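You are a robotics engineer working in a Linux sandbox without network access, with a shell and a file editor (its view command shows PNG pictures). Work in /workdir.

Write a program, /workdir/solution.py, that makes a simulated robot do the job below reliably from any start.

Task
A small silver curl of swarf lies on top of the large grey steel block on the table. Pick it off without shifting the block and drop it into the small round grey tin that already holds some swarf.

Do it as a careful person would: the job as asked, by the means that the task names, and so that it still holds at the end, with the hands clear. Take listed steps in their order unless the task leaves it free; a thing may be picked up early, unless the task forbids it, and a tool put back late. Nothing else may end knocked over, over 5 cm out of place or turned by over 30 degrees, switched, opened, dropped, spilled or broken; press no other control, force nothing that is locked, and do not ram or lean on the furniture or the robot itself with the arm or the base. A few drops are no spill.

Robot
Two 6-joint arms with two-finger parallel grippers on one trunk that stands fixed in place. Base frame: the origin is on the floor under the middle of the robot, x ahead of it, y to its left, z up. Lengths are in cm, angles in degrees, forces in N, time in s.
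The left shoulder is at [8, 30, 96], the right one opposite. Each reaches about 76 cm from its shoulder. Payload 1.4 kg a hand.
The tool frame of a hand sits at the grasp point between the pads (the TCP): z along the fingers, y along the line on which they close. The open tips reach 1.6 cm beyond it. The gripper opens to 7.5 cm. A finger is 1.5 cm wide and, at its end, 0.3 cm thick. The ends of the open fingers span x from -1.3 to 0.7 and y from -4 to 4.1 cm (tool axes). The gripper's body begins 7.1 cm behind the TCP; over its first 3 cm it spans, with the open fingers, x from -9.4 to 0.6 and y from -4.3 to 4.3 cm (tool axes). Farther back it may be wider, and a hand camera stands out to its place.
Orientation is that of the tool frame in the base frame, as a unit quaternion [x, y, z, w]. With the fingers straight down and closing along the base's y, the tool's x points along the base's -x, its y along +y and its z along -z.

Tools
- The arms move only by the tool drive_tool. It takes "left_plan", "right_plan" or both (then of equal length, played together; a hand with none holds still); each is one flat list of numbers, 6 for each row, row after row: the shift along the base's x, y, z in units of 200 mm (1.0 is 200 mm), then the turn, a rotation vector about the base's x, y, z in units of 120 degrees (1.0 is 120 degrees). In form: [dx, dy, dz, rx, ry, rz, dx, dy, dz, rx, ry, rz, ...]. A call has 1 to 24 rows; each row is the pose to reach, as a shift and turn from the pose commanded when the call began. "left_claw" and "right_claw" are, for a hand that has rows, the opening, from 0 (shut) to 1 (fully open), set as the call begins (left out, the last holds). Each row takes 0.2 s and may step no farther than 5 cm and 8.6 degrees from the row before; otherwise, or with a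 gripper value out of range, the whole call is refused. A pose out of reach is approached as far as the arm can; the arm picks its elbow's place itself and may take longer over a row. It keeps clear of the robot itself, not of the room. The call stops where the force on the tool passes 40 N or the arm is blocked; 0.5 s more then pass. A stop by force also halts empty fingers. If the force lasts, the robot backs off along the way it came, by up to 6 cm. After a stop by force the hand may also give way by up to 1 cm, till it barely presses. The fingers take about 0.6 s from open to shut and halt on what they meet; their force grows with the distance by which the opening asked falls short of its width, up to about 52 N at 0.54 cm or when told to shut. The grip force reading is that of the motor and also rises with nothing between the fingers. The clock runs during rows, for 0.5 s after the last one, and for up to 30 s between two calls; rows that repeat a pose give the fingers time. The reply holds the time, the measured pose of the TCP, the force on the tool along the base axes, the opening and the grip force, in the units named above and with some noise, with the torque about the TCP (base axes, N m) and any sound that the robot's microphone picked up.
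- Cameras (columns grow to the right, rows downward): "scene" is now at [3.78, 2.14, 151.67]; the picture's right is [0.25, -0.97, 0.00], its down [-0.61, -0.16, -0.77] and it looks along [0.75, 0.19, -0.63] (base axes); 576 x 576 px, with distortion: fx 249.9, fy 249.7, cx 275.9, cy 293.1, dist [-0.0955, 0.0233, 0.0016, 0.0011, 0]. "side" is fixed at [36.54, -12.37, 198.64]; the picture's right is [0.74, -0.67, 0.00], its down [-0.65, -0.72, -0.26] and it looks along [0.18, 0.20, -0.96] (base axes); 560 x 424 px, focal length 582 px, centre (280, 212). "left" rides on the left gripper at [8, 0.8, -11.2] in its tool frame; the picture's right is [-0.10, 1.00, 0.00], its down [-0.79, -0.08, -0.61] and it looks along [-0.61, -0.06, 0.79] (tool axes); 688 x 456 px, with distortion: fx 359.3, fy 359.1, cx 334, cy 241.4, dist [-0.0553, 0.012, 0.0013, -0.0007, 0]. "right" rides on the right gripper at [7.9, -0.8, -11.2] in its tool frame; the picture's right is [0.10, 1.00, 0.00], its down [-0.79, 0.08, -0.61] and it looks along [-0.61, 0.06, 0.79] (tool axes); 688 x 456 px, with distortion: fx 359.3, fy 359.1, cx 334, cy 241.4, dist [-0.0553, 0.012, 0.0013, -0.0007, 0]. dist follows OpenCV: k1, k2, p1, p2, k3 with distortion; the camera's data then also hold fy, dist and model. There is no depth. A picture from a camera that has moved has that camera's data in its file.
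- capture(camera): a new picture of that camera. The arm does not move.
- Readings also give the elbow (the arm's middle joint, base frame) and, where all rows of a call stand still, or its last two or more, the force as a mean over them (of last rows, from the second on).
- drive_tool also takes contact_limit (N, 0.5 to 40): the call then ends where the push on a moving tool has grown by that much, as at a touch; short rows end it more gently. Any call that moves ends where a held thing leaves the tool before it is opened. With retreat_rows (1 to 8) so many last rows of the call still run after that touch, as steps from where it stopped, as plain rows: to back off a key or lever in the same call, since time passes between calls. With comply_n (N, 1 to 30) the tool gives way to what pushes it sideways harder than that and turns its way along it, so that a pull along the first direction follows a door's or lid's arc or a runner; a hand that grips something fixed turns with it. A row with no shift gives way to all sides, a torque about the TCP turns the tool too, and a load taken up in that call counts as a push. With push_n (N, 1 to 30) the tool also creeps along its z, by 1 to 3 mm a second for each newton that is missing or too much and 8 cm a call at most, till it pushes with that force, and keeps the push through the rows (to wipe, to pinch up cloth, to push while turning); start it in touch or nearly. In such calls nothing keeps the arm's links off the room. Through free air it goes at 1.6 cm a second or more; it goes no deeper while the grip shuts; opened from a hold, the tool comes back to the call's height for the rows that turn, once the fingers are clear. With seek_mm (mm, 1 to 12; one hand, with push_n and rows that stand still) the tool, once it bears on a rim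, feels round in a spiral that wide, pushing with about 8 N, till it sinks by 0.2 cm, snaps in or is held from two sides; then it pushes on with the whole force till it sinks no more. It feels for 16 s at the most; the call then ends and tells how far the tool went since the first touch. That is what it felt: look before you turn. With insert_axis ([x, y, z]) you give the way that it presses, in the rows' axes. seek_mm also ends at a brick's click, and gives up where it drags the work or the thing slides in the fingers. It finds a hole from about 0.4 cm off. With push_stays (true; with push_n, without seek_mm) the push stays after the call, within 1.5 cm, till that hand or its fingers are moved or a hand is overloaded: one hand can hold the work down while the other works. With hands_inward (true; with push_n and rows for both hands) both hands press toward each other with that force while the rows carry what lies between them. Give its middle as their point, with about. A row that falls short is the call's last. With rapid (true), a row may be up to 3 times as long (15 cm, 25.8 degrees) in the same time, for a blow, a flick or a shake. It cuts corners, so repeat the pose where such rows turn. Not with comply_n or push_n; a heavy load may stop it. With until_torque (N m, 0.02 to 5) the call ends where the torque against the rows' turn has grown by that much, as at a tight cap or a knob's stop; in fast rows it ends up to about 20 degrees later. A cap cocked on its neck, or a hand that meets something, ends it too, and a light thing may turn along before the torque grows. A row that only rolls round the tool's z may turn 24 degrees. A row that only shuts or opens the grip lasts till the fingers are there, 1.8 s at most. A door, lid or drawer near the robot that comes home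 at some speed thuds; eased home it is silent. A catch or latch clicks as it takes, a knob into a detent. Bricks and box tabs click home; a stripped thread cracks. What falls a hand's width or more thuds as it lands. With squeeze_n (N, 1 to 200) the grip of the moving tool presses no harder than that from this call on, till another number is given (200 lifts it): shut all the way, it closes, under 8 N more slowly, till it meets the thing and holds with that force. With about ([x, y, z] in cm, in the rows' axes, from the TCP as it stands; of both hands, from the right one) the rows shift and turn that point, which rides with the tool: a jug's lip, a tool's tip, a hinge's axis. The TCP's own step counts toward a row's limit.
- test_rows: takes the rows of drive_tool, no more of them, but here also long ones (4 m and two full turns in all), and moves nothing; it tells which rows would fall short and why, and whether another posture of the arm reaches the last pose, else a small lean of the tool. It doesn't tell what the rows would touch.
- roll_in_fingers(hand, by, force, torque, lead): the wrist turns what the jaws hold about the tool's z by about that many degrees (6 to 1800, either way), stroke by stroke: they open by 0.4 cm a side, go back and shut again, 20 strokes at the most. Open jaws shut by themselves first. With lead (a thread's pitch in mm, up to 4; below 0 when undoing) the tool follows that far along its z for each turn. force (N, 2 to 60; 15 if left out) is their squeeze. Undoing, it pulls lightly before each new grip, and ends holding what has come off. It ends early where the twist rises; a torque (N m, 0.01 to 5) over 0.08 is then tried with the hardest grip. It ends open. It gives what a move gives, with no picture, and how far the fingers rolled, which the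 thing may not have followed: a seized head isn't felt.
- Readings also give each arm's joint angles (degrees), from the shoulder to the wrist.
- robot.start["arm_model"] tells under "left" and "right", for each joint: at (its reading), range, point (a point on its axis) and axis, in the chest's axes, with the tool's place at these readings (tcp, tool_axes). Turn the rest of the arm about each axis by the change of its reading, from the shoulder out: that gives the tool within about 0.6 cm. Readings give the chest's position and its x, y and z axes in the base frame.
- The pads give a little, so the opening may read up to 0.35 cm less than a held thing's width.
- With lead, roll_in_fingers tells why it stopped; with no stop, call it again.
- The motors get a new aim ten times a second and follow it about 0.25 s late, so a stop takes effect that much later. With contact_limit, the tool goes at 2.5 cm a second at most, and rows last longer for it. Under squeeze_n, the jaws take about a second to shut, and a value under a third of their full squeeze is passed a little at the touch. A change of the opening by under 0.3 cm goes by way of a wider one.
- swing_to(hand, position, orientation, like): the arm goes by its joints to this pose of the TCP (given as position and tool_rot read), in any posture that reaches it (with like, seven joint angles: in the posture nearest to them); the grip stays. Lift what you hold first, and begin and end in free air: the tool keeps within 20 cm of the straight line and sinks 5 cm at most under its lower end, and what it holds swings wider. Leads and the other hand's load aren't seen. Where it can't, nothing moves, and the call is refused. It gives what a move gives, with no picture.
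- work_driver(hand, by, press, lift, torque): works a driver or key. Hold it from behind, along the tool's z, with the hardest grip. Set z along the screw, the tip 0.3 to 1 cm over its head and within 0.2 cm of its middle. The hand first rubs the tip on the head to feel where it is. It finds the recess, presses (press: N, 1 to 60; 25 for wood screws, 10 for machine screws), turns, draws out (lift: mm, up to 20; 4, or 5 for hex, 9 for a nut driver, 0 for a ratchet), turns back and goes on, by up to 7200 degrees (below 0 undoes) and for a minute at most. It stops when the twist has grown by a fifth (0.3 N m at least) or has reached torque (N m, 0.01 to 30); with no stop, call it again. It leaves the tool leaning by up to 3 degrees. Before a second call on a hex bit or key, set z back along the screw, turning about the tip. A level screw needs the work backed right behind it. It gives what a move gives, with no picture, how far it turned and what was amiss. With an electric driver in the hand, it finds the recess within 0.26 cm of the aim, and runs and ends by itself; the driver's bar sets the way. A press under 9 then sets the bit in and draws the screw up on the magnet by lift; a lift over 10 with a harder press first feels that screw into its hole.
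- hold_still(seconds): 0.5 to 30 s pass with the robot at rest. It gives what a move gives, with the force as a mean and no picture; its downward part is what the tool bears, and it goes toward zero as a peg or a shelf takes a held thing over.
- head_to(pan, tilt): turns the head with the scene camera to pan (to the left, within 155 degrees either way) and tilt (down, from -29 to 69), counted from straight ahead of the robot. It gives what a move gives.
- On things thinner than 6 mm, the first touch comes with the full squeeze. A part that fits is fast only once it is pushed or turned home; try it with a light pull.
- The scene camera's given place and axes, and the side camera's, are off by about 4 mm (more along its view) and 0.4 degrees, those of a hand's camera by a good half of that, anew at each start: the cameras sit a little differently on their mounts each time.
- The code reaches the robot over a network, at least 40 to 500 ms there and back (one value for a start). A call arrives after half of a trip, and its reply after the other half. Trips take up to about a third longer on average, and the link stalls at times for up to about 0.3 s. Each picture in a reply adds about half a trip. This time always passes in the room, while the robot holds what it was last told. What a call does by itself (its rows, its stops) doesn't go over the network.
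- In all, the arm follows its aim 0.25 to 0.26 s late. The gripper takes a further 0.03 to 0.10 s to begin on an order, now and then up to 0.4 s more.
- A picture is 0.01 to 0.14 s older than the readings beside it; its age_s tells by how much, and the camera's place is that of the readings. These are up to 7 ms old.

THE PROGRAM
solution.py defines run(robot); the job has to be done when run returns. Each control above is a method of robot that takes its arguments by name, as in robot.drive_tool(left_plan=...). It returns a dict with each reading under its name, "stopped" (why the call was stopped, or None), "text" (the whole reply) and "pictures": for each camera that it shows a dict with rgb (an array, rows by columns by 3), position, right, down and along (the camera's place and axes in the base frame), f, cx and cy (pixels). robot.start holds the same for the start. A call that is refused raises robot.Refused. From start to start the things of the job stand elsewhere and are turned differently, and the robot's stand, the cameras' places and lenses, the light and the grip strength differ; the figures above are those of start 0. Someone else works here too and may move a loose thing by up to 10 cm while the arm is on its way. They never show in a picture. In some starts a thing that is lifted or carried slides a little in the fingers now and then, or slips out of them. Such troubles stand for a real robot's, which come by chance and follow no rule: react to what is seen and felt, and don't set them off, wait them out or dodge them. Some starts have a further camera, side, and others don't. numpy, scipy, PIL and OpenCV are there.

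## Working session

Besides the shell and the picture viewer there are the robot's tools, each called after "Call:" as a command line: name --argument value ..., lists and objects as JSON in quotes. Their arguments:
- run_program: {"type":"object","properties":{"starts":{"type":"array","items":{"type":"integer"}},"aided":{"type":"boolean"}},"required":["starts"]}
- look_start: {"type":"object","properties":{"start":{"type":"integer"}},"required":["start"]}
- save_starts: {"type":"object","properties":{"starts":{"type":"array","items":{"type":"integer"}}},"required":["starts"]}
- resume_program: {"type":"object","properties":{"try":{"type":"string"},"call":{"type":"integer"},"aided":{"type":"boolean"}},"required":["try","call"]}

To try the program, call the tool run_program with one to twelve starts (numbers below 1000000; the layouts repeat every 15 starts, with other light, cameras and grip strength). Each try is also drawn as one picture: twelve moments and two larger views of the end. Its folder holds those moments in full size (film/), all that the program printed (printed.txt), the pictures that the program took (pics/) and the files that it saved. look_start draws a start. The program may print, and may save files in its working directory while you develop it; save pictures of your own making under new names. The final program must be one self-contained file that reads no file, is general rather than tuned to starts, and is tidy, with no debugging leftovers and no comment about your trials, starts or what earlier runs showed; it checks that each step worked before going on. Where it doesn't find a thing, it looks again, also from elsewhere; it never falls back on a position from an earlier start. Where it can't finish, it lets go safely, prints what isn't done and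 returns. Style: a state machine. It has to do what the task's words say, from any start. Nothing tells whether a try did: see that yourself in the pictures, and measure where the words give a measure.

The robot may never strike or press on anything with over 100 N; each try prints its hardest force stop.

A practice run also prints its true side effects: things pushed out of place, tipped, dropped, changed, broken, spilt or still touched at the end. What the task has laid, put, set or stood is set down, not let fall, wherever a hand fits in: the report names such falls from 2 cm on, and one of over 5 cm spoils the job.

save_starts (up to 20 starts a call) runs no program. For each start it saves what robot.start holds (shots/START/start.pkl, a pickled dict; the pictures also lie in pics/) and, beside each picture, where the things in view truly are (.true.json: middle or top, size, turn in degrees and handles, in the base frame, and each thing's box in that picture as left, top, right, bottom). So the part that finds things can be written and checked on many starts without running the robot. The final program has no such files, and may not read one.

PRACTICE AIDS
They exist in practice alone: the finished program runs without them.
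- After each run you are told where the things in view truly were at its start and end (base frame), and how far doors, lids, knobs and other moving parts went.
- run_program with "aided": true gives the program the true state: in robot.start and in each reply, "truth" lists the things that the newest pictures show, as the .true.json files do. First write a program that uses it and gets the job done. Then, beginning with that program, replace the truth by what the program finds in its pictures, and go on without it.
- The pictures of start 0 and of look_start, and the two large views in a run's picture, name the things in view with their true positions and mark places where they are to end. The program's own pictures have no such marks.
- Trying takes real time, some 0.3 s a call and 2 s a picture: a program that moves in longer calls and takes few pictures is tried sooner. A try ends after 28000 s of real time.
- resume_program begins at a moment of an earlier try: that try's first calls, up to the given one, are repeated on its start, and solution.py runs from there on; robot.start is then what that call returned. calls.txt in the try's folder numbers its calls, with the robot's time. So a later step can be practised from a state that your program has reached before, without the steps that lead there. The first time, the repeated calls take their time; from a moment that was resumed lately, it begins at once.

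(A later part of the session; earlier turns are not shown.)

View /workdir/view/a.png

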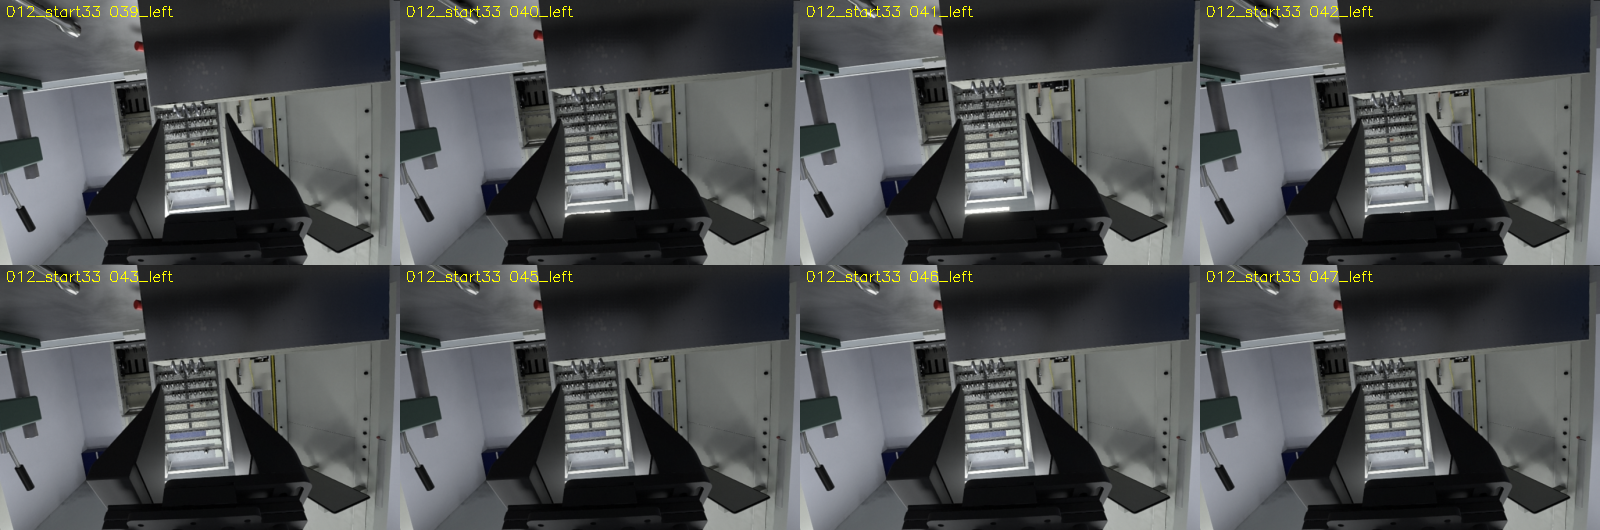

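```bash
cd /workdir && ls && cat build.sh && cat src/a_head.py && cat src/b_vis.py
```

```text
blockviews.pkl
build.sh
curl.py
data.py
data2.py
data3.py
devlib.py
devlog.py
exp1.py
exp2.py
exp3.py
exp4.py
final.py
kin.py
mont.py
mot.py
pics
reach.py
runs
shots
solution.py
src
start0
summ.py
t_clear.py
t_curl.py
t_curl2.py
t_curl3.py
t_fing.py
t_fing2.py
t_fing3.py
t_fric.py
t_h2.py
t_hand.py
t_helix.py
t_log.py
t_plan.py
t_scene.py
t_tin.py
t_tin2.py
tableviews.pkl
tinviews.pkl
trace.py
view
vis.py
#!/bin/bash
cd /workdir; cat src/a_head.py src/b_vis.py src/c_hand.py src/d_job.py > final.py
cat final.py "$@" > solution.py
"""Picks the curl of swarf off the steel block and drops it into the tin.

The head camera finds the block and the tin by their outlines. A hand camera finds the curl by its coils, and tells
from the block's edges or the tin's rim how far the hand truly lies from its readings. Job is the state machine.
Lengths are in cm and, outside rotation vectors, angles in degrees.
"""
from collections import Counter
from enum import Enum, auto
from itertools import product

import cv2
import numpy as np
from scipy.spatial.transform import Rotation

UP = np.array([0.0, 0.0, 1.0])

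# Sizes of the things.
BENCH_Z = 90.0
BLOCK = np.array([6.5, 17.8, 16.6])
TIN_RADIUS, TIN_FOOT_RADIUS, TIN_FLOOR_RADIUS, TIN_HEIGHT, TIN_DEPTH = 4.4, 4.0, 3.65, 5.0, 4.7
CURL_RADIUS, CURL_LENGTH, CURL_TURNS, CURL_HEIGHT = 0.4, 2.25, 3.25, 0.55

# Shape of a hand in its tool axes. Balls are (x, y, z, radius).
FULL_OPENING = 7.5
TIP_CORNER = np.array([0.55, 0.0, 1.63])
FINGER_EDGE = np.array([[0.55, 2.02, -4.0], [0.55, 0.76, -0.9], [0.55, 0.32, 1.63], [0.55, 0.03, 1.63],
                        [-0.59, 0.03, 1.62], [-1.94, 0.03, 0.0], [-3.22, 0.03, -2.0]])
FINGER_HULL = np.array([[0.6, 0, 1.65], [0.6, 0.35, 1.65], [-0.6, 0, 1.65], [0.6, 2.6, -5.5], [0.6, 2.6, -7.1],
                        [0.6, 0, -7.1], [-9.4, 0, -7.1]])
BODY_HULL = np.array(list(product((-9.4, 0.7), (-4.3, 4.3), (-6.5, -9.0))))
BODY_BALLS = np.array([[x, y, -8.5, 1.8] for x, y in product((-8, -4, -0.8), (-4.5, 0, 4.5))]
                      + [[-4.3, 0, -13, 4], [-4.3, 0, -19, 4], [8, 0, -11.5, 3], [4, 0, -13.5, 1.5]])
FINGER_BALLS = np.array([[0, -2.2, 0.9, 0.8], [0, 2.2, 0.9, 0.8], [-1.5, -2.5, -3, 2.2], [-1.5, 2.5, -3, 2.2]])
FOREARM_RADIUS = 5.0
DEAD_BAND = np.array([0.25, 0.8, 0.5, 0.5, 0.35, 0.25])
RAISE_ARM = np.array([0, -1, 0, 0, 0, 0])

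# Handling.
PICK_OPENING, SQUEEZE_N, EMPTY_WIDTH = 4.6, 15, 0.3
BODY_GAP, TRAVEL_GAP = 0.8, 3.5
HEAD_POSES = ((10, 40), (-10, 45), (30, 45), (0, 55), (-30, 35))
MAX_VISITS = 6


# Vision


def turn(vector):
    return Rotation.from_rotvec(vector).as_matrix()


def turn_of(matrix):
    return Rotation.from_matrix(matrix).as_rotvec()


def length(v):
    return np.linalg.norm(v, axis=-1)


def unit(v):
    return v / np.maximum(length(v), 1e-9)[..., None]


def blur(image, sigma):
    return cv2.GaussianBlur(image.astype(np.float32), (0, 0), sigma)


def sample(image, uv):
    """Bilinear values of a float32 image at pixels of any array shape; 0 outside."""
    flat = np.asarray(uv, np.float32).reshape(-1, 2)
    padded = np.zeros(((len(flat) // 1024 + 1) * 1024, 2), np.float32)
    padded[:len(flat)] = flat
    values = cv2.remap(image, padded.reshape(-1, 1024, 2), None, cv2.INTER_LINEAR)
    return values.reshape(len(padded), -1)[:len(flat)].reshape(uv.shape[:-1] + image.shape[2:])


def grid(step, x, y, z):
    xs, ys = np.meshgrid(np.arange(*x, step), np.arange(*y, step))
    return np.c_[xs.ravel(), ys.ravel(), np.full(xs.size, z)]


def best_apart(places, scores, count, gap):
    """Indices of the best scores whose places lie at least gap apart."""
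    scores, chosen = scores.copy(), []
    while len(chosen) < count and np.isfinite(scores).any():
        chosen.append(int(np.argmax(scores)))
        scores[length(places - places[chosen[-1]]) < gap] = -np.inf
    return chosen


class View:
    """A picture with its lens model, the camera's pose (R, p) and a mask of the pixels that are free to use."""
    BINS = 12

    def __init__(self, picture):
        self.R = Rotation.from_matrix(np.column_stack([picture[k] for k in ("right", "down", "along")])).as_matrix()
        self.p = np.array(picture["position"], float)
        self.f = np.array([picture["f"], picture.get("fy", picture["f"])], float)
        self.c = np.array([picture["cx"], picture["cy"]], float)
        self.dist = np.array(picture.get("dist", np.zeros(5)), float)
        log = np.log(np.asarray(picture["rgb"], np.float32)[..., :3] + 12)
        self.grey = log.mean(axis=2)
        self.channels = np.dstack([blur(self.grey, 0.7), 2 * blur(log[..., 1] - log[..., 2], 1.2)])
        self.free = np.ones_like(self.grey)

    def pixels(self, q):
        """Pixels of points given in the camera's axes."""
        depth = np.maximum(q[..., 2], 1e-3)
        x, y = np.clip(q[..., 0] / depth, -2, 2), np.clip(q[..., 1] / depth, -2, 2)
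        k1, k2, p1, p2, k3 = self.dist
        r2 = x * x + y * y
        radial = 1 + r2 * (k1 + r2 * (k2 + r2 * k3))
        u = x * radial + 2 * p1 * x * y + p2 * (r2 + 2 * x * x)
        v = y * radial + p1 * (r2 + 2 * y * y) + 2 * p2 * x * y
        return np.stack([u, v], -1) * self.f + self.c

    def project(self, points):
        return self.pixels((points - self.p) @ self.R)

    def edge_maps(self, slack):
        """Per direction of the normal, how clearly (0 to 1) an edge runs within slack pixels."""
        gx, gy = (cv2.Sobel(self.channels, cv2.CV_32F, *d, scale=1 / 8) for d in ((1, 0), (0, 1)))
        a, b = blur((gx * gx - gy * gy).sum(2), 1.0), blur((2 * gx * gy).sum(2), 1.0)
        strength = np.hypot(a, b) / (np.hypot(a, b) + 0.025 ** 2) * self.free
        angle = np.arctan2(b, a)
        disc = cv2.getStructuringElement(cv2.MORPH_ELLIPSE, (2 * slack + 1,) * 2)
        maps = []
        for k in range(self.BINS):
            m = strength * np.exp(5 * (np.cos(angle - 2 * np.pi * k / self.BINS) - 1))
            m = blur(cv2.dilate(m.astype(np.float32), disc), 0.5 * slack + 0.5)
            maps.append(m - 0.7 * cv2.blur(m, (8 * slack + 13,) * 2))
        return np.array(maps)

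    def edge_support(self, maps, q, tangents):
        """Edge map values for outline points and tangents given in the camera's axes."""
        uv = self.pixels(q)
        d = self.pixels(q + 0.1 * tangents) - uv
        k = np.rint(np.arctan2(d[..., 0], -d[..., 1]) * self.BINS / np.pi).astype(int) % self.BINS
        h, w = self.free.shape
        u, v = np.rint(uv[..., 0]).astype(int), np.rint(uv[..., 1]).astype(int)
        inside = (u >= 0) & (u < w) & (v >= 0) & (v < h)
        return maps[k, v.clip(0, h - 1), u.clip(0, w - 1)] * inside


def block_outline(eye, count):
    """Points and tangents on the block's edges (origin: middle of its top), and which of them each eye sees well."""
    half = BLOCK / 2
    eye = np.asarray(eye) + half * UP
    top_open = eye[..., 2] - half[2] > 0.2 * length(eye[..., :2])
    points, tangents, seen = [], [], []
    for axis, si, sj in product(range(3), (-1, 1), (-1, 1)):
        i, j = [k for k in range(3) if k != axis]
        n = max(3, round(count * BLOCK[axis] / BLOCK.max()))
        line = np.zeros((n, 3))
        line[:, axis] = ((np.arange(n) + 0.5) / n - 0.5) * (BLOCK[axis] - 0.6)
        line[:, i], line[:, j] = si * half[i], sj * half[j]
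        points.append(line - half * UP)
        tangents.append(np.tile(np.eye(3)[axis], (n, 1)))
        if axis == 2:
            shown = (si * eye[..., i] > half[i]) != (sj * eye[..., j] > half[j])
        else:
            shown = (si * eye[..., i] > half[i] + 1) | (top_open & (sj > 0))
        seen.append(np.repeat(np.asarray(shown)[..., None], n, -1))
    return np.vstack(points), np.vstack(tangents), np.concatenate(seen, -1)


def tin_outline(eye, count):
    """Points and tangents on the tin's rim, foot and floor (origin: middle of its rim), and which each eye sees."""
    a = np.arange(count) * 2 * np.pi / count
    ring, along = np.c_[np.cos(a), np.sin(a), 0 * a], np.c_[-np.sin(a), np.cos(a), 0 * a]
    eye = np.asarray(eye)[..., None, :]
    foot, floor = TIN_FOOT_RADIUS * ring - TIN_HEIGHT * UP, TIN_FLOOR_RADIUS * ring - TIN_DEPTH * UP
    through = floor + (eye - floor) * TIN_DEPTH / (eye[..., 2:] + TIN_DEPTH)
    foot_seen = ((eye - foot) * (ring - (TIN_RADIUS - TIN_FOOT_RADIUS) / TIN_HEIGHT * UP)).sum(-1) > 0
    floor_seen = length(through) < TIN_RADIUS - 0.5
    return (np.vstack([TIN_RADIUS * ring, foot, floor]), np.vstack([along] * 3),
            np.concatenate([np.ones_like(foot_seen), foot_seen, floor_seen], -1))


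def finger_edges(width):
    """Points and tangents on the edges of both fingers, in tool axes."""
    points, tangents = [], []
    for side in (-1, 1):
        corners = (FINGER_EDGE + [0, width / 2, 0]) * [1, side, 1]
        for a, b, n in zip(corners[:-1], corners[1:], (10, 14, 5, 5, 8, 8)):
            points.append(a + (b - a) * ((np.arange(n) + 0.5) / n)[:, None])
            tangents.append(np.tile(unit(b - a), (n, 1)))
    return np.vstack(points), np.vstack(tangents)


def scan_outline(view, maps, outline, count, places, R):
    """Mean edge support of an outline turned by R at each of the places."""
    points, tangents, seen = outline((view.p - places) @ R, count)
    used = seen.any(0)
    q = ((places - view.p) @ view.R)[:, None] + points[used] @ R.T @ view.R
    support = view.edge_support(maps, q.astype(np.float32), tangents[used] @ R.T @ view.R)
    return (support * seen[:, used]).sum(1) / seen.sum(1)


def nearest_edges(view, uv, tangents, normals, window):
    """The best edge within window pixels across each outline point, and how far to trust it (0 to 1)."""
    offsets = np.arange(-window - 1, window + 1.01, 0.25)
    across = uv[:, None] + offsets[:, None] * normals[:, None]
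    profile = sample(view.channels, across[:, :, None] + np.arange(-2, 3)[:, None] * tangents[:, None, None]).mean(2)
    slope, offsets = length(profile[:, 4:] - profile[:, :-4]), offsets[2:-2]
    peaks = np.zeros_like(slope)
    peaks[:, 1:-1] = slope[:, 1:-1] * ((slope[:, 1:-1] >= slope[:, :-2]) & (slope[:, 1:-1] > slope[:, 2:]))
    best = np.argmax(peaks / (peaks + 0.06) * np.exp(-0.5 * (offsets / window) ** 2), 1)
    height = peaks[np.arange(len(best)), best]
    return uv + offsets[best, None] * normals, height ** 2 / (height ** 2 + 0.02 ** 2)


def fit_outline(view, outline, count, R, p, pivot, shift_sd, turn_sd, windows):
    """Pulls an outline at pose (R, p) onto the picture's edges, turning it about pivot.

    The sds (base axes) hold it to its first pose. Returns the pose and the share of the outline found on edges.
    """
    sd = np.r_[np.broadcast_to(shift_sd, 3), np.radians(np.broadcast_to(turn_sd, 3))]

    def pose(x):
        D = turn(x[3:])
        return D @ R, D @ (p - pivot) + pivot + x[:3]

    def place(x, points):
        Rx, px = pose(x)
        return view.project(points @ Rx.T + px)

    x, share = np.zeros(6), 0.0
    for window in windows:
        Rx, px = pose(x)
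        points, tangents, seen = outline((view.p - px) @ Rx, count)
        uv = place(x, points)
        tangents = unit(place(x, points + 0.1 * tangents) - uv)
        normals = np.c_[-tangents[:, 1], tangents[:, 0]]
        for side in (-1, 1):
            seen = seen & (sample(view.free, uv + side * (window + 2) * normals) > 0.99)
        if seen.sum() < 10:
            return R, p, 0.0
        points, normals = points[seen], normals[seen]
        target, trust = nearest_edges(view, uv[seen], tangents[seen], normals, window)
        for _ in range(4):
            now = place(x, points)
            miss = ((target - now) * normals).sum(1)
            J = np.column_stack([((place(x + 1e-4 * e, points) - now) * normals).sum(1) / 1e-4 for e in np.eye(6)])
            weight = trust / (1 + (miss / (0.3 * window)) ** 2) ** 2 / max(1.0, 0.3 * window) ** 2
            x = x + np.linalg.solve(J.T * weight @ J + np.diag(sd ** -2), J.T * weight @ miss - x / sd ** 2)
        share = float(np.mean(trust * (np.abs(miss) < 1.3)))
    return (*pose(x), share)


def search_outline(view, outline, R, p, pivot, shift_sd, turn_sd):
    """Like fit_outline, for a first pose that may be too far off for the edges to pull it in."""
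    points, tangents, seen = outline((view.p - p) @ R, 20)
    points, tangents = points[seen] @ R.T + p, tangents[seen] @ R.T
    guesses = np.random.default_rng(0).normal(size=(12000, 6)) * np.repeat([shift_sd, np.radians(turn_sd)], 3)
    turns = turn(guesses[:, 3:]).transpose(0, 2, 1)
    q = ((points - pivot) @ turns + pivot + guesses[:, None, :3] - view.p) @ view.R
    scores = view.edge_support(view.edge_maps(5), q.astype(np.float32), tangents @ turns @ view.R).mean(1)
    fits = [fit_outline(view, outline, 60, turns[i].T @ R, (p - pivot) @ turns[i] + pivot + guesses[i, :3], pivot,
                        shift_sd, turn_sd, (10, 7, 5, 3, 2, 2))
            for i in best_apart(guesses * np.repeat([1, 20], 3), scores, 6, 1.0)]
    return max(fits, key=lambda fit: fit[2] - 0.01 * (np.degrees(length(turn_of(fit[0] @ R.T))) / turn_sd) ** 2)


def find_block(view):
    """The block's axes and the middle of its top, anywhere on the bench, or None."""
    places = grid(1.25, (30, 95), (-55, 55), BENCH_Z + BLOCK[2])
    maps = view.edge_maps(2)
    turns = [turn(UP * a) for a in np.radians(np.arange(-90, 90, 10))]
    scores = np.array([scan_outline(view, maps, block_outline, 8, places, R) for R in turns])
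    R, top, share = max((fit_outline(view, block_outline, 30, turns[scores[:, i].argmax()], places[i], places[i],
                                     [3, 3, 0.5], [0.01, 0.01, 10], (5, 4, 3, 2, 2))
                         for i in best_apart(places, scores.max(0), 6, 3.0)), key=lambda fit: fit[2])
    return (R, np.r_[top[:2], BENCH_Z + BLOCK[2]]) if share > 0.85 else None


def find_tin(view):
    """The middle of the tin's rim, anywhere on the bench, or None."""
    places = grid(0.6, (30, 95), (-55, 55), BENCH_Z + TIN_HEIGHT)
    scores = scan_outline(view, view.edge_maps(1), tin_outline, 28, places, np.eye(3))
    _, rim, share = max((fit_outline(view, tin_outline, 48, np.eye(3), places[i], places[i],
                                     [2, 2, 0.01], 0.01, (3, 2, 2))
                         for i in best_apart(places, scores, 3, 3.0)), key=lambda fit: fit[2])
    return rim if share > 0.85 else None


def helix(yaw, phase):
    """The curl's wire about its middle, with its axis turned by yaw from the base's y."""
    t = np.linspace(-0.5, 0.5, 100)
    a = 2 * np.pi * CURL_TURNS * t + np.radians(phase)
    return np.c_[CURL_RADIUS * np.sin(a), CURL_LENGTH * t, CURL_RADIUS * np.cos(a)] @ turn(np.radians(yaw) * UP).T


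def wire_maps(view, scale):
    """Thin lines darker than their ground, and thin lines of either shade; scale is in pixels per cm."""
    levels = np.clip((blur(view.grey, 0.6) - 2.4) * 79, 0, 255)
    contrast = (cv2.medianBlur(np.uint8(np.rint(levels)), 2 * int(0.8 * scale) + 1) - levels) / 32
    return [np.tanh(m) * view.free for m in (np.maximum(contrast, 0), np.abs(contrast))]


def match_curl(view, wires, place):
    """The best match of the curl's coils near a place: its score (up to 1), middle and yaw."""
    centre = view.project(place)
    J = (view.project(place + 0.1 * np.eye(3)) - centre) / 0.1
    scale = np.linalg.norm(J, 2)
    half, slack = int(1.6 * scale) + 2, np.ceil(1.3 * length(J[:2].T)).astype(int)
    patches = [cv2.getRectSubPix(m, (2 * (half + slack) + 1).tolist(), centre.tolist()) for m in wires]
    patches = [patch - blur(patch, 0.15 * scale) for patch in patches]

    def score(yaw, phase):
        drawn = np.zeros((2 * half + 1,) * 2, np.uint8)
        wire = np.int32((helix(yaw, phase) @ J + half) * 16)
        cv2.polylines(drawn, [wire], False, 255, max(1, round(0.09 * scale)), cv2.LINE_AA, 4)
        drawn = blur(drawn, 0.6 + 0.02 * scale)
        drawn -= blur(drawn, 0.15 * scale)
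        likeness = np.maximum(*[cv2.matchTemplate(patch, drawn, cv2.TM_CCOEFF_NORMED) for patch in patches])
        _, peak, _, at = cv2.minMaxLoc(likeness)
        return peak, yaw, phase, at

    best = max(score(yaw, phase) for yaw, phase in product(range(-90, 90, 12), range(0, 360, 60)))
    for step in (1, 0.5):
        best = max(score(best[1] + 6 * step * i, best[2] + 30 * step * j) for i, j in product((-1, 0, 1), repeat=2))
    middle = place.copy()
    for _ in range(3):
        middle[:2] += np.linalg.lstsq(J[:2].T, centre + best[3] - slack - view.project(middle), rcond=None)[0]
    return best[0], middle, best[1]


def find_curl(view, places, count, least):
    """Middle and yaw of a curl that matches with a score of at least least, or None.

    Of the places, the count that look most like a small wiry spot are tried.
    """
    if len(places) == 0:
        return None
    scale = view.f[0] / np.median((places - view.p) @ view.R[:, 2])
    wires = wire_maps(view, scale)
    spot = blur(wires[1], 0.5 * scale) / (blur(wires[1], 1.6 * scale) + 0.02)
    chosen = best_apart(places, sample(spot, view.project(places)), count, 1.8)
    score, middle, yaw = max((match_curl(view, wires, places[i]) for i in chosen), key=lambda match: match[0])
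    return (middle, yaw) if score >= least else None
```

```bash
cd /workdir && cat src/c_hand.py
```

```text
# Motion


class Trouble(Exception):
    """A step did not work out."""


class Slipped(Trouble):
    """The curl has left the fingers."""


def attitude(azimuth, pitch, roll=0.0):
    """Tool axes with the fingers pointing along azimuth and pitch (below level), rolled about themselves."""
    return Rotation.from_euler("ZYZ", [azimuth, 90 + pitch, roll], degrees=True).as_matrix()


def heading(azimuth):
    return np.array([np.cos(np.radians(azimuth)), np.sin(np.radians(azimuth)), 0.0])


def pinch_point(pitch):
    """The point between the pads, in tool axes, where a curl lies when the tips are just off its support."""
    ahead = np.clip((pitch - 45) * 0.018, -0.35, 0.6)
    return TIP_CORNER + np.array([ahead, 0, CURL_HEIGHT - 0.1]) @ attitude(0, pitch)


class Hand:
    """One arm: its kinematics, its camera, and how far it truly lies from its readings.

    Poses passed in and out are true ones as far as that is known; R and p are as read.
    """

    def __init__(self, robot, side):
        self.robot, self.side = robot, side
        self.outward = 1 if side == "left" else -1
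        start = robot.start
        model = start["arm_model"][side]
        chest, axes = np.array(start["chest position"]), np.array(start["chest axes"])
        self.moving = [i for i, (low, high) in enumerate(model["range"]) if high > low]
        self.at = np.array(model["at"])[self.moving]
        self.points = np.array(model["point"])[self.moving] @ axes + chest
        self.axes = unit(np.array(model["axis"])[self.moving] @ axes)
        self.tcp, self.tool = np.array(model["tcp"]) @ axes + chest, (np.array(model["tool_axes"]) @ axes).T
        self.low, self.high = np.array(model["range"], float)[self.moving].T
        self.low[2] = 16  # The elbow's stretched position: keeps it bent one way.
        self.turn_error, self.shift_error, self.lag = np.eye(3), np.zeros(3), np.zeros(6)
        self.pinch = pinch_point(45)
        self.note(start)
        view = View(start["pictures"][side])
        self.given_mount = self.mount = (self.R.T @ view.R, (view.p - self.p) @ self.R)
        self.home = self.solve(attitude(30 * self.outward, 55), self.points[0] + 29 * heading(30 * self.outward) + 15 * UP)

    def note(self, reply):
        self.p = np.array(reply[self.side + "_position"])
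        self.R = Rotation.from_quat(reply[self.side + "_tool_rot"]).as_matrix()
        self.q = np.array(reply[self.side + "_joint angles"])[self.moving]
        self.width = reply[self.side + "_width"]
        return reply

    def pose(self):
        return self.turn_error @ self.R, self.p + self.shift_error

    def pinch_place(self):
        R, p = self.pose()
        return p + R @ self.pinch

    def bearing(self, point):
        x, y, _ = point - self.points[0]
        return np.degrees(np.arctan2(y, x))

    def distance(self, points):
        return length((points - self.points[0])[..., :2])

    def forward(self, q):
        """The tool's pose as it would be read, and each joint's place and axis."""
        R, t, points, axes = np.eye(3), np.zeros(3), [], []
        for point, axis, angle in zip(self.points, self.axes, np.radians(q - self.at)):
            points.append(R @ point + t)
            axes.append(R @ axis)
            R = R @ cv2.Rodrigues(axis * angle)[0]
            t = points[-1] - R @ point
        return R @ self.tool, R @ self.tcp + t, np.array(points), np.array(axes)

    def solve(self, R, p, margin=1.0, q=None):
        """Joint angles that bring the tool to a pose with margin degrees to spare, or None."""
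        R, p = self.turn_error.T @ R, p - self.shift_error
        q = np.array([-self.bearing(p), 25, 90, 10, 90, 0]) if q is None else q
        for _ in range(40):
            now_R, now_p, points, axes = self.forward(q)
            miss = np.r_[p - now_p, 20 * turn_of(R @ now_R.T)]
            if length(miss) < 0.01:
                return q if np.all((q > self.low + margin) & (q < self.high - margin)) else None
            J = np.vstack([np.cross(axes, now_p - points).T, 20 * axes.T])
            step = np.degrees(np.linalg.solve(J.T @ J + 0.5 * np.eye(6), J.T @ miss))
            q = np.clip(q + step * 25 / max(25, np.abs(step).max()), self.low, self.high)
        return None

    def joints(self):
        """The model's joint angles for the pose that is read."""
        q = self.solve(*self.pose(), margin=-1, q=self.q)
        return self.q if q is None else q

    def balls(self, q, fingers):
        """Middles and radii of balls that fill the forearm and the hand."""
        R, p, points, _ = self.forward(q)
        balls = np.vstack([BODY_BALLS, FINGER_BALLS]) if fingers else BODY_BALLS
        offsets = np.vstack([balls[:, :3] @ R.T, np.linspace(points[2], points[3], 8) - p])
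        return offsets @ self.turn_error.T + p + self.shift_error, np.r_[balls[:, 3], [FOREARM_RADIUS] * 8]

    def drive(self, rows, **options):
        plan = [float(x) for shift, rotation in rows for x in np.r_[shift / 20, np.degrees(rotation) / 120]]
        return self.note(self.robot.drive_tool(**{self.side + "_plan": plan}, **options))

    def follow(self, stations, step=3.5):
        """Moves through joint-space stations, step cm a row, easing in and out. Returns why it stopped, or None.

        Each joint is led by the angle by which friction makes it trail its command.
        """
        first = self.joints()
        dense = np.vstack([first] + [np.linspace(a, b, 21)[1:] for a, b in zip([first, *stations], stations)])
        poses = [self.forward(q) for q in dense]
        rows_needed = np.r_[0, np.cumsum([max(length(b[1] - a[1]) / step,
                                              np.degrees(length(turn_of(b[0] @ a[0].T))) / 6.5, 1e-6)
                                          for a, b in zip(poses, poses[1:])])]
        marks = np.linspace(0, rows_needed[-1], int(np.ceil(rows_needed[-1])) + 1)
        aims, lag, before = [], self.lag, first
        for mark in np.convolve(np.r_[0, marks, marks[-1], marks[-1]], [0.25, 0.5, 0.25], "valid"):
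            q = np.array([np.interp(mark, rows_needed, joint) for joint in dense.T])
            lag = lag + np.clip(np.abs(q - before) / 0.3, 0, 0.6) * (DEAD_BAND * np.sign(q - before) - lag)
            aims.append(q + lag)
            before = q
        aims.append(aims[-1])
        aim = first + self.lag
        for chunk in np.array_split(np.array(aims), -(-len(aims) // 24)):
            R0, p0, _, _ = self.forward(aim)
            stopped = self.drive([(p - p0, turn_of(R @ R0.T)) for R, p, _, _ in map(self.forward, chunk)])["stopped"]
            if stopped:
                self.lag = np.zeros(6)
                return stopped
            aim = chunk[-1]
        self.lag = np.clip(aim - self.joints(), -1.5 * DEAD_BAND, 1.5 * DEAD_BAND)
        return None

    def touch_down(self, depth):
        """Sinks in small steps till the fingertips rest on something; False if they do not within depth."""
        heights = [self.p[2]]
        while heights[0] - heights[-1] < depth:
            self.drive([(-0.4 * UP, np.zeros(3))])
            heights.append(self.p[2])
            if len(heights) > 2 and heights[-3] - heights[-1] < 0.25:
                self.drive([(0.4 * UP, np.zeros(3))])
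                return True
        return False

    def grip(self, width):
        claw = {self.side + "_claw": min(1.0, width / FULL_OPENING)}
        self.drive([(np.zeros(3), np.zeros(3))] * 6, squeeze_n=SQUEEZE_N, **claw)

    def look(self):
        """A picture placed where the camera is believed to be, with the hand itself masked out."""
        view = View(self.robot.capture(camera=self.side)["pictures"][self.side])
        self.R = view.R @ self.given_mount[0].T
        self.p = view.p - self.R @ self.given_mount[1]
        self.place(view)
        R, p = self.pose()
        mask = np.zeros(view.free.shape, np.uint8)
        fingers = [(FINGER_HULL + [0, self.width / 2, 0]) * [1, side, 1] for side in (-1, 1)]
        for hull in fingers + [BODY_HULL]:
            cv2.fillConvexPoly(mask, cv2.convexHull(np.rint(view.project(hull @ R.T + p)).astype(np.int32)), 1)
        view.free = 1 - cv2.dilate(mask, np.ones((5, 5))).astype(np.float32)
        return view

    def place(self, view):
        R, p = self.pose()
        view.R, view.p = R @ self.mount[0], R @ self.mount[1] + p

    def calibrate(self, view):
        """Finds the camera's true mounting from the fingers' outline in its picture; False if that is unclear."""
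        view.R, view.p = self.given_mount
        view.free[:] = 1
        points, tangents = finger_edges(self.width)

        def outline(eye, _):
            return points, tangents, np.ones(np.shape(eye)[:-1] + (len(points),), bool)

        places = np.array(list(product(np.arange(-0.8, 0.81, 0.08), repeat=3)))
        scores = scan_outline(view, view.edge_maps(1), outline, 0, places, np.eye(3))
        R, p, share = max((fit_outline(view, outline, 0, np.eye(3), places[i], view.p, 0.25, 0.2, (4, 3, 2, 2))
                           for i in best_apart(places, scores, 3, 0.25)), key=lambda fit: fit[2])
        if share > 0.7:
            self.mount = (R.T @ view.R, R.T @ (view.p - p))
        return share > 0.7

    def correct(self, seen_R, seen_p, true_R, true_p):
        """Updates the hand's error from a thing of known pose that its camera placed elsewhere."""
        D = true_R @ seen_R.T
        self.shift_error = true_p + D @ (self.pose()[1] - seen_p) - self.p
        self.turn_error = D @ self.turn_error


class Bench:
    """Where the block and the tin stand, and how an arm gets about between them."""

    def __init__(self):
        self.block_axes = self.block_top = self.tin_rim = None

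    def room(self, points):
        """How far points lie from the block and the tin."""
        block = np.abs((points - self.block_top) @ self.block_axes + BLOCK[2] / 2 * UP) - BLOCK / 2
        offset = points - self.tin_rim
        tin = np.stack([length(offset[..., :2]) - TIN_RADIUS, offset[..., 2]], -1)
        return np.minimum(length(np.maximum(block, 0)), length(np.maximum(tin, 0)))

    def gap(self, hand, q, fingers):
        """How close an arm comes to the block, the tin or the bench."""
        middles, radii = hand.balls(q, fingers)
        return np.min(np.minimum(self.room(middles), middles[:, 2] - BENCH_Z) - radii)

    def block_places(self):
        """Where a curl may lie on the block."""
        x, y, _ = BLOCK / 2 - 0.4
        return grid(0.25, (-x, x), (-y, y), CURL_HEIGHT) @ self.block_axes.T + self.block_top

    def shown(self, view, places):
        """Which of the places a hand picture shows closely and unhidden."""
        rays = view.p - places
        sight_lines = places[:, None] + np.arange(0, 24, 1.5)[:, None] * unit(rays)[:, None]
        return ((sample(cv2.erode(view.free, np.ones((15, 15)), borderValue=0), view.project(places)) > 0.99)
                & (length(rays) < 46) & (self.room(sight_lines).min(1) > 0.3))

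    def postures(self, hand, points, azimuth, steepest, margin):
        """The steepest pitch at which the pinch point gets to all points with the arm clear, and the joints there."""
        for pitch in range(steepest, 10, -2):
            R = attitude(azimuth, pitch)
            postures = []
            for point in points:
                q = hand.solve(R, point - R @ hand.pinch, margin)
                if q is None or self.gap(hand, q, fingers=False) < BODY_GAP:
                    break
                postures.append(q)
            else:
                return pitch, postures
        return None, None

    def survey_posture(self, hand, target, distance, steepest, first_side):
        """Joints that show a target beside the fingers, from above: the hand is rolled with its camera to one side."""
        for back, pitch, side in product((0, 6), range(steepest, -10, -5), (first_side, -first_side)):
            R = attitude(hand.bearing(target) - 22 * side, pitch, -90 * side)
            ray = R @ hand.mount[0] @ unit(np.array([0.52 * side, -0.12, 1]))
            q = hand.solve(R, target - (distance + back) * ray - R @ hand.mount[1], 8)
            if q is not None and self.gap(hand, q, fingers=True) > TRAVEL_GAP:
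                return q
        return None

    def route(self, hand, goal):
        """Stations to the goal: straight in the joints if that is clear, else with the arm raised on the way."""
        first = hand.joints()
        ends = [(hand.forward(q)[1], self.gap(hand, q, fingers=True)) for q in (first, goal)]

        def clear(q):
            tcp = hand.forward(q)[1]
            return self.gap(hand, q, fingers=True) > min(TRAVEL_GAP, *(gap + 0.25 * length(tcp - p) - 0.3 for p, gap in ends))

        for via, (up, down) in product(([], [hand.home]), sorted(product((0, 5, 10, 18), repeat=2), key=sum)):
            stations = [first + up * RAISE_ARM, *via, goal + down * RAISE_ARM, goal]
            if all(clear(q) for a, b in zip([first, *stations], stations) for q in np.linspace(a, b, 24)):
                return stations
        raise Trouble("there is no clear way for the arm")
```

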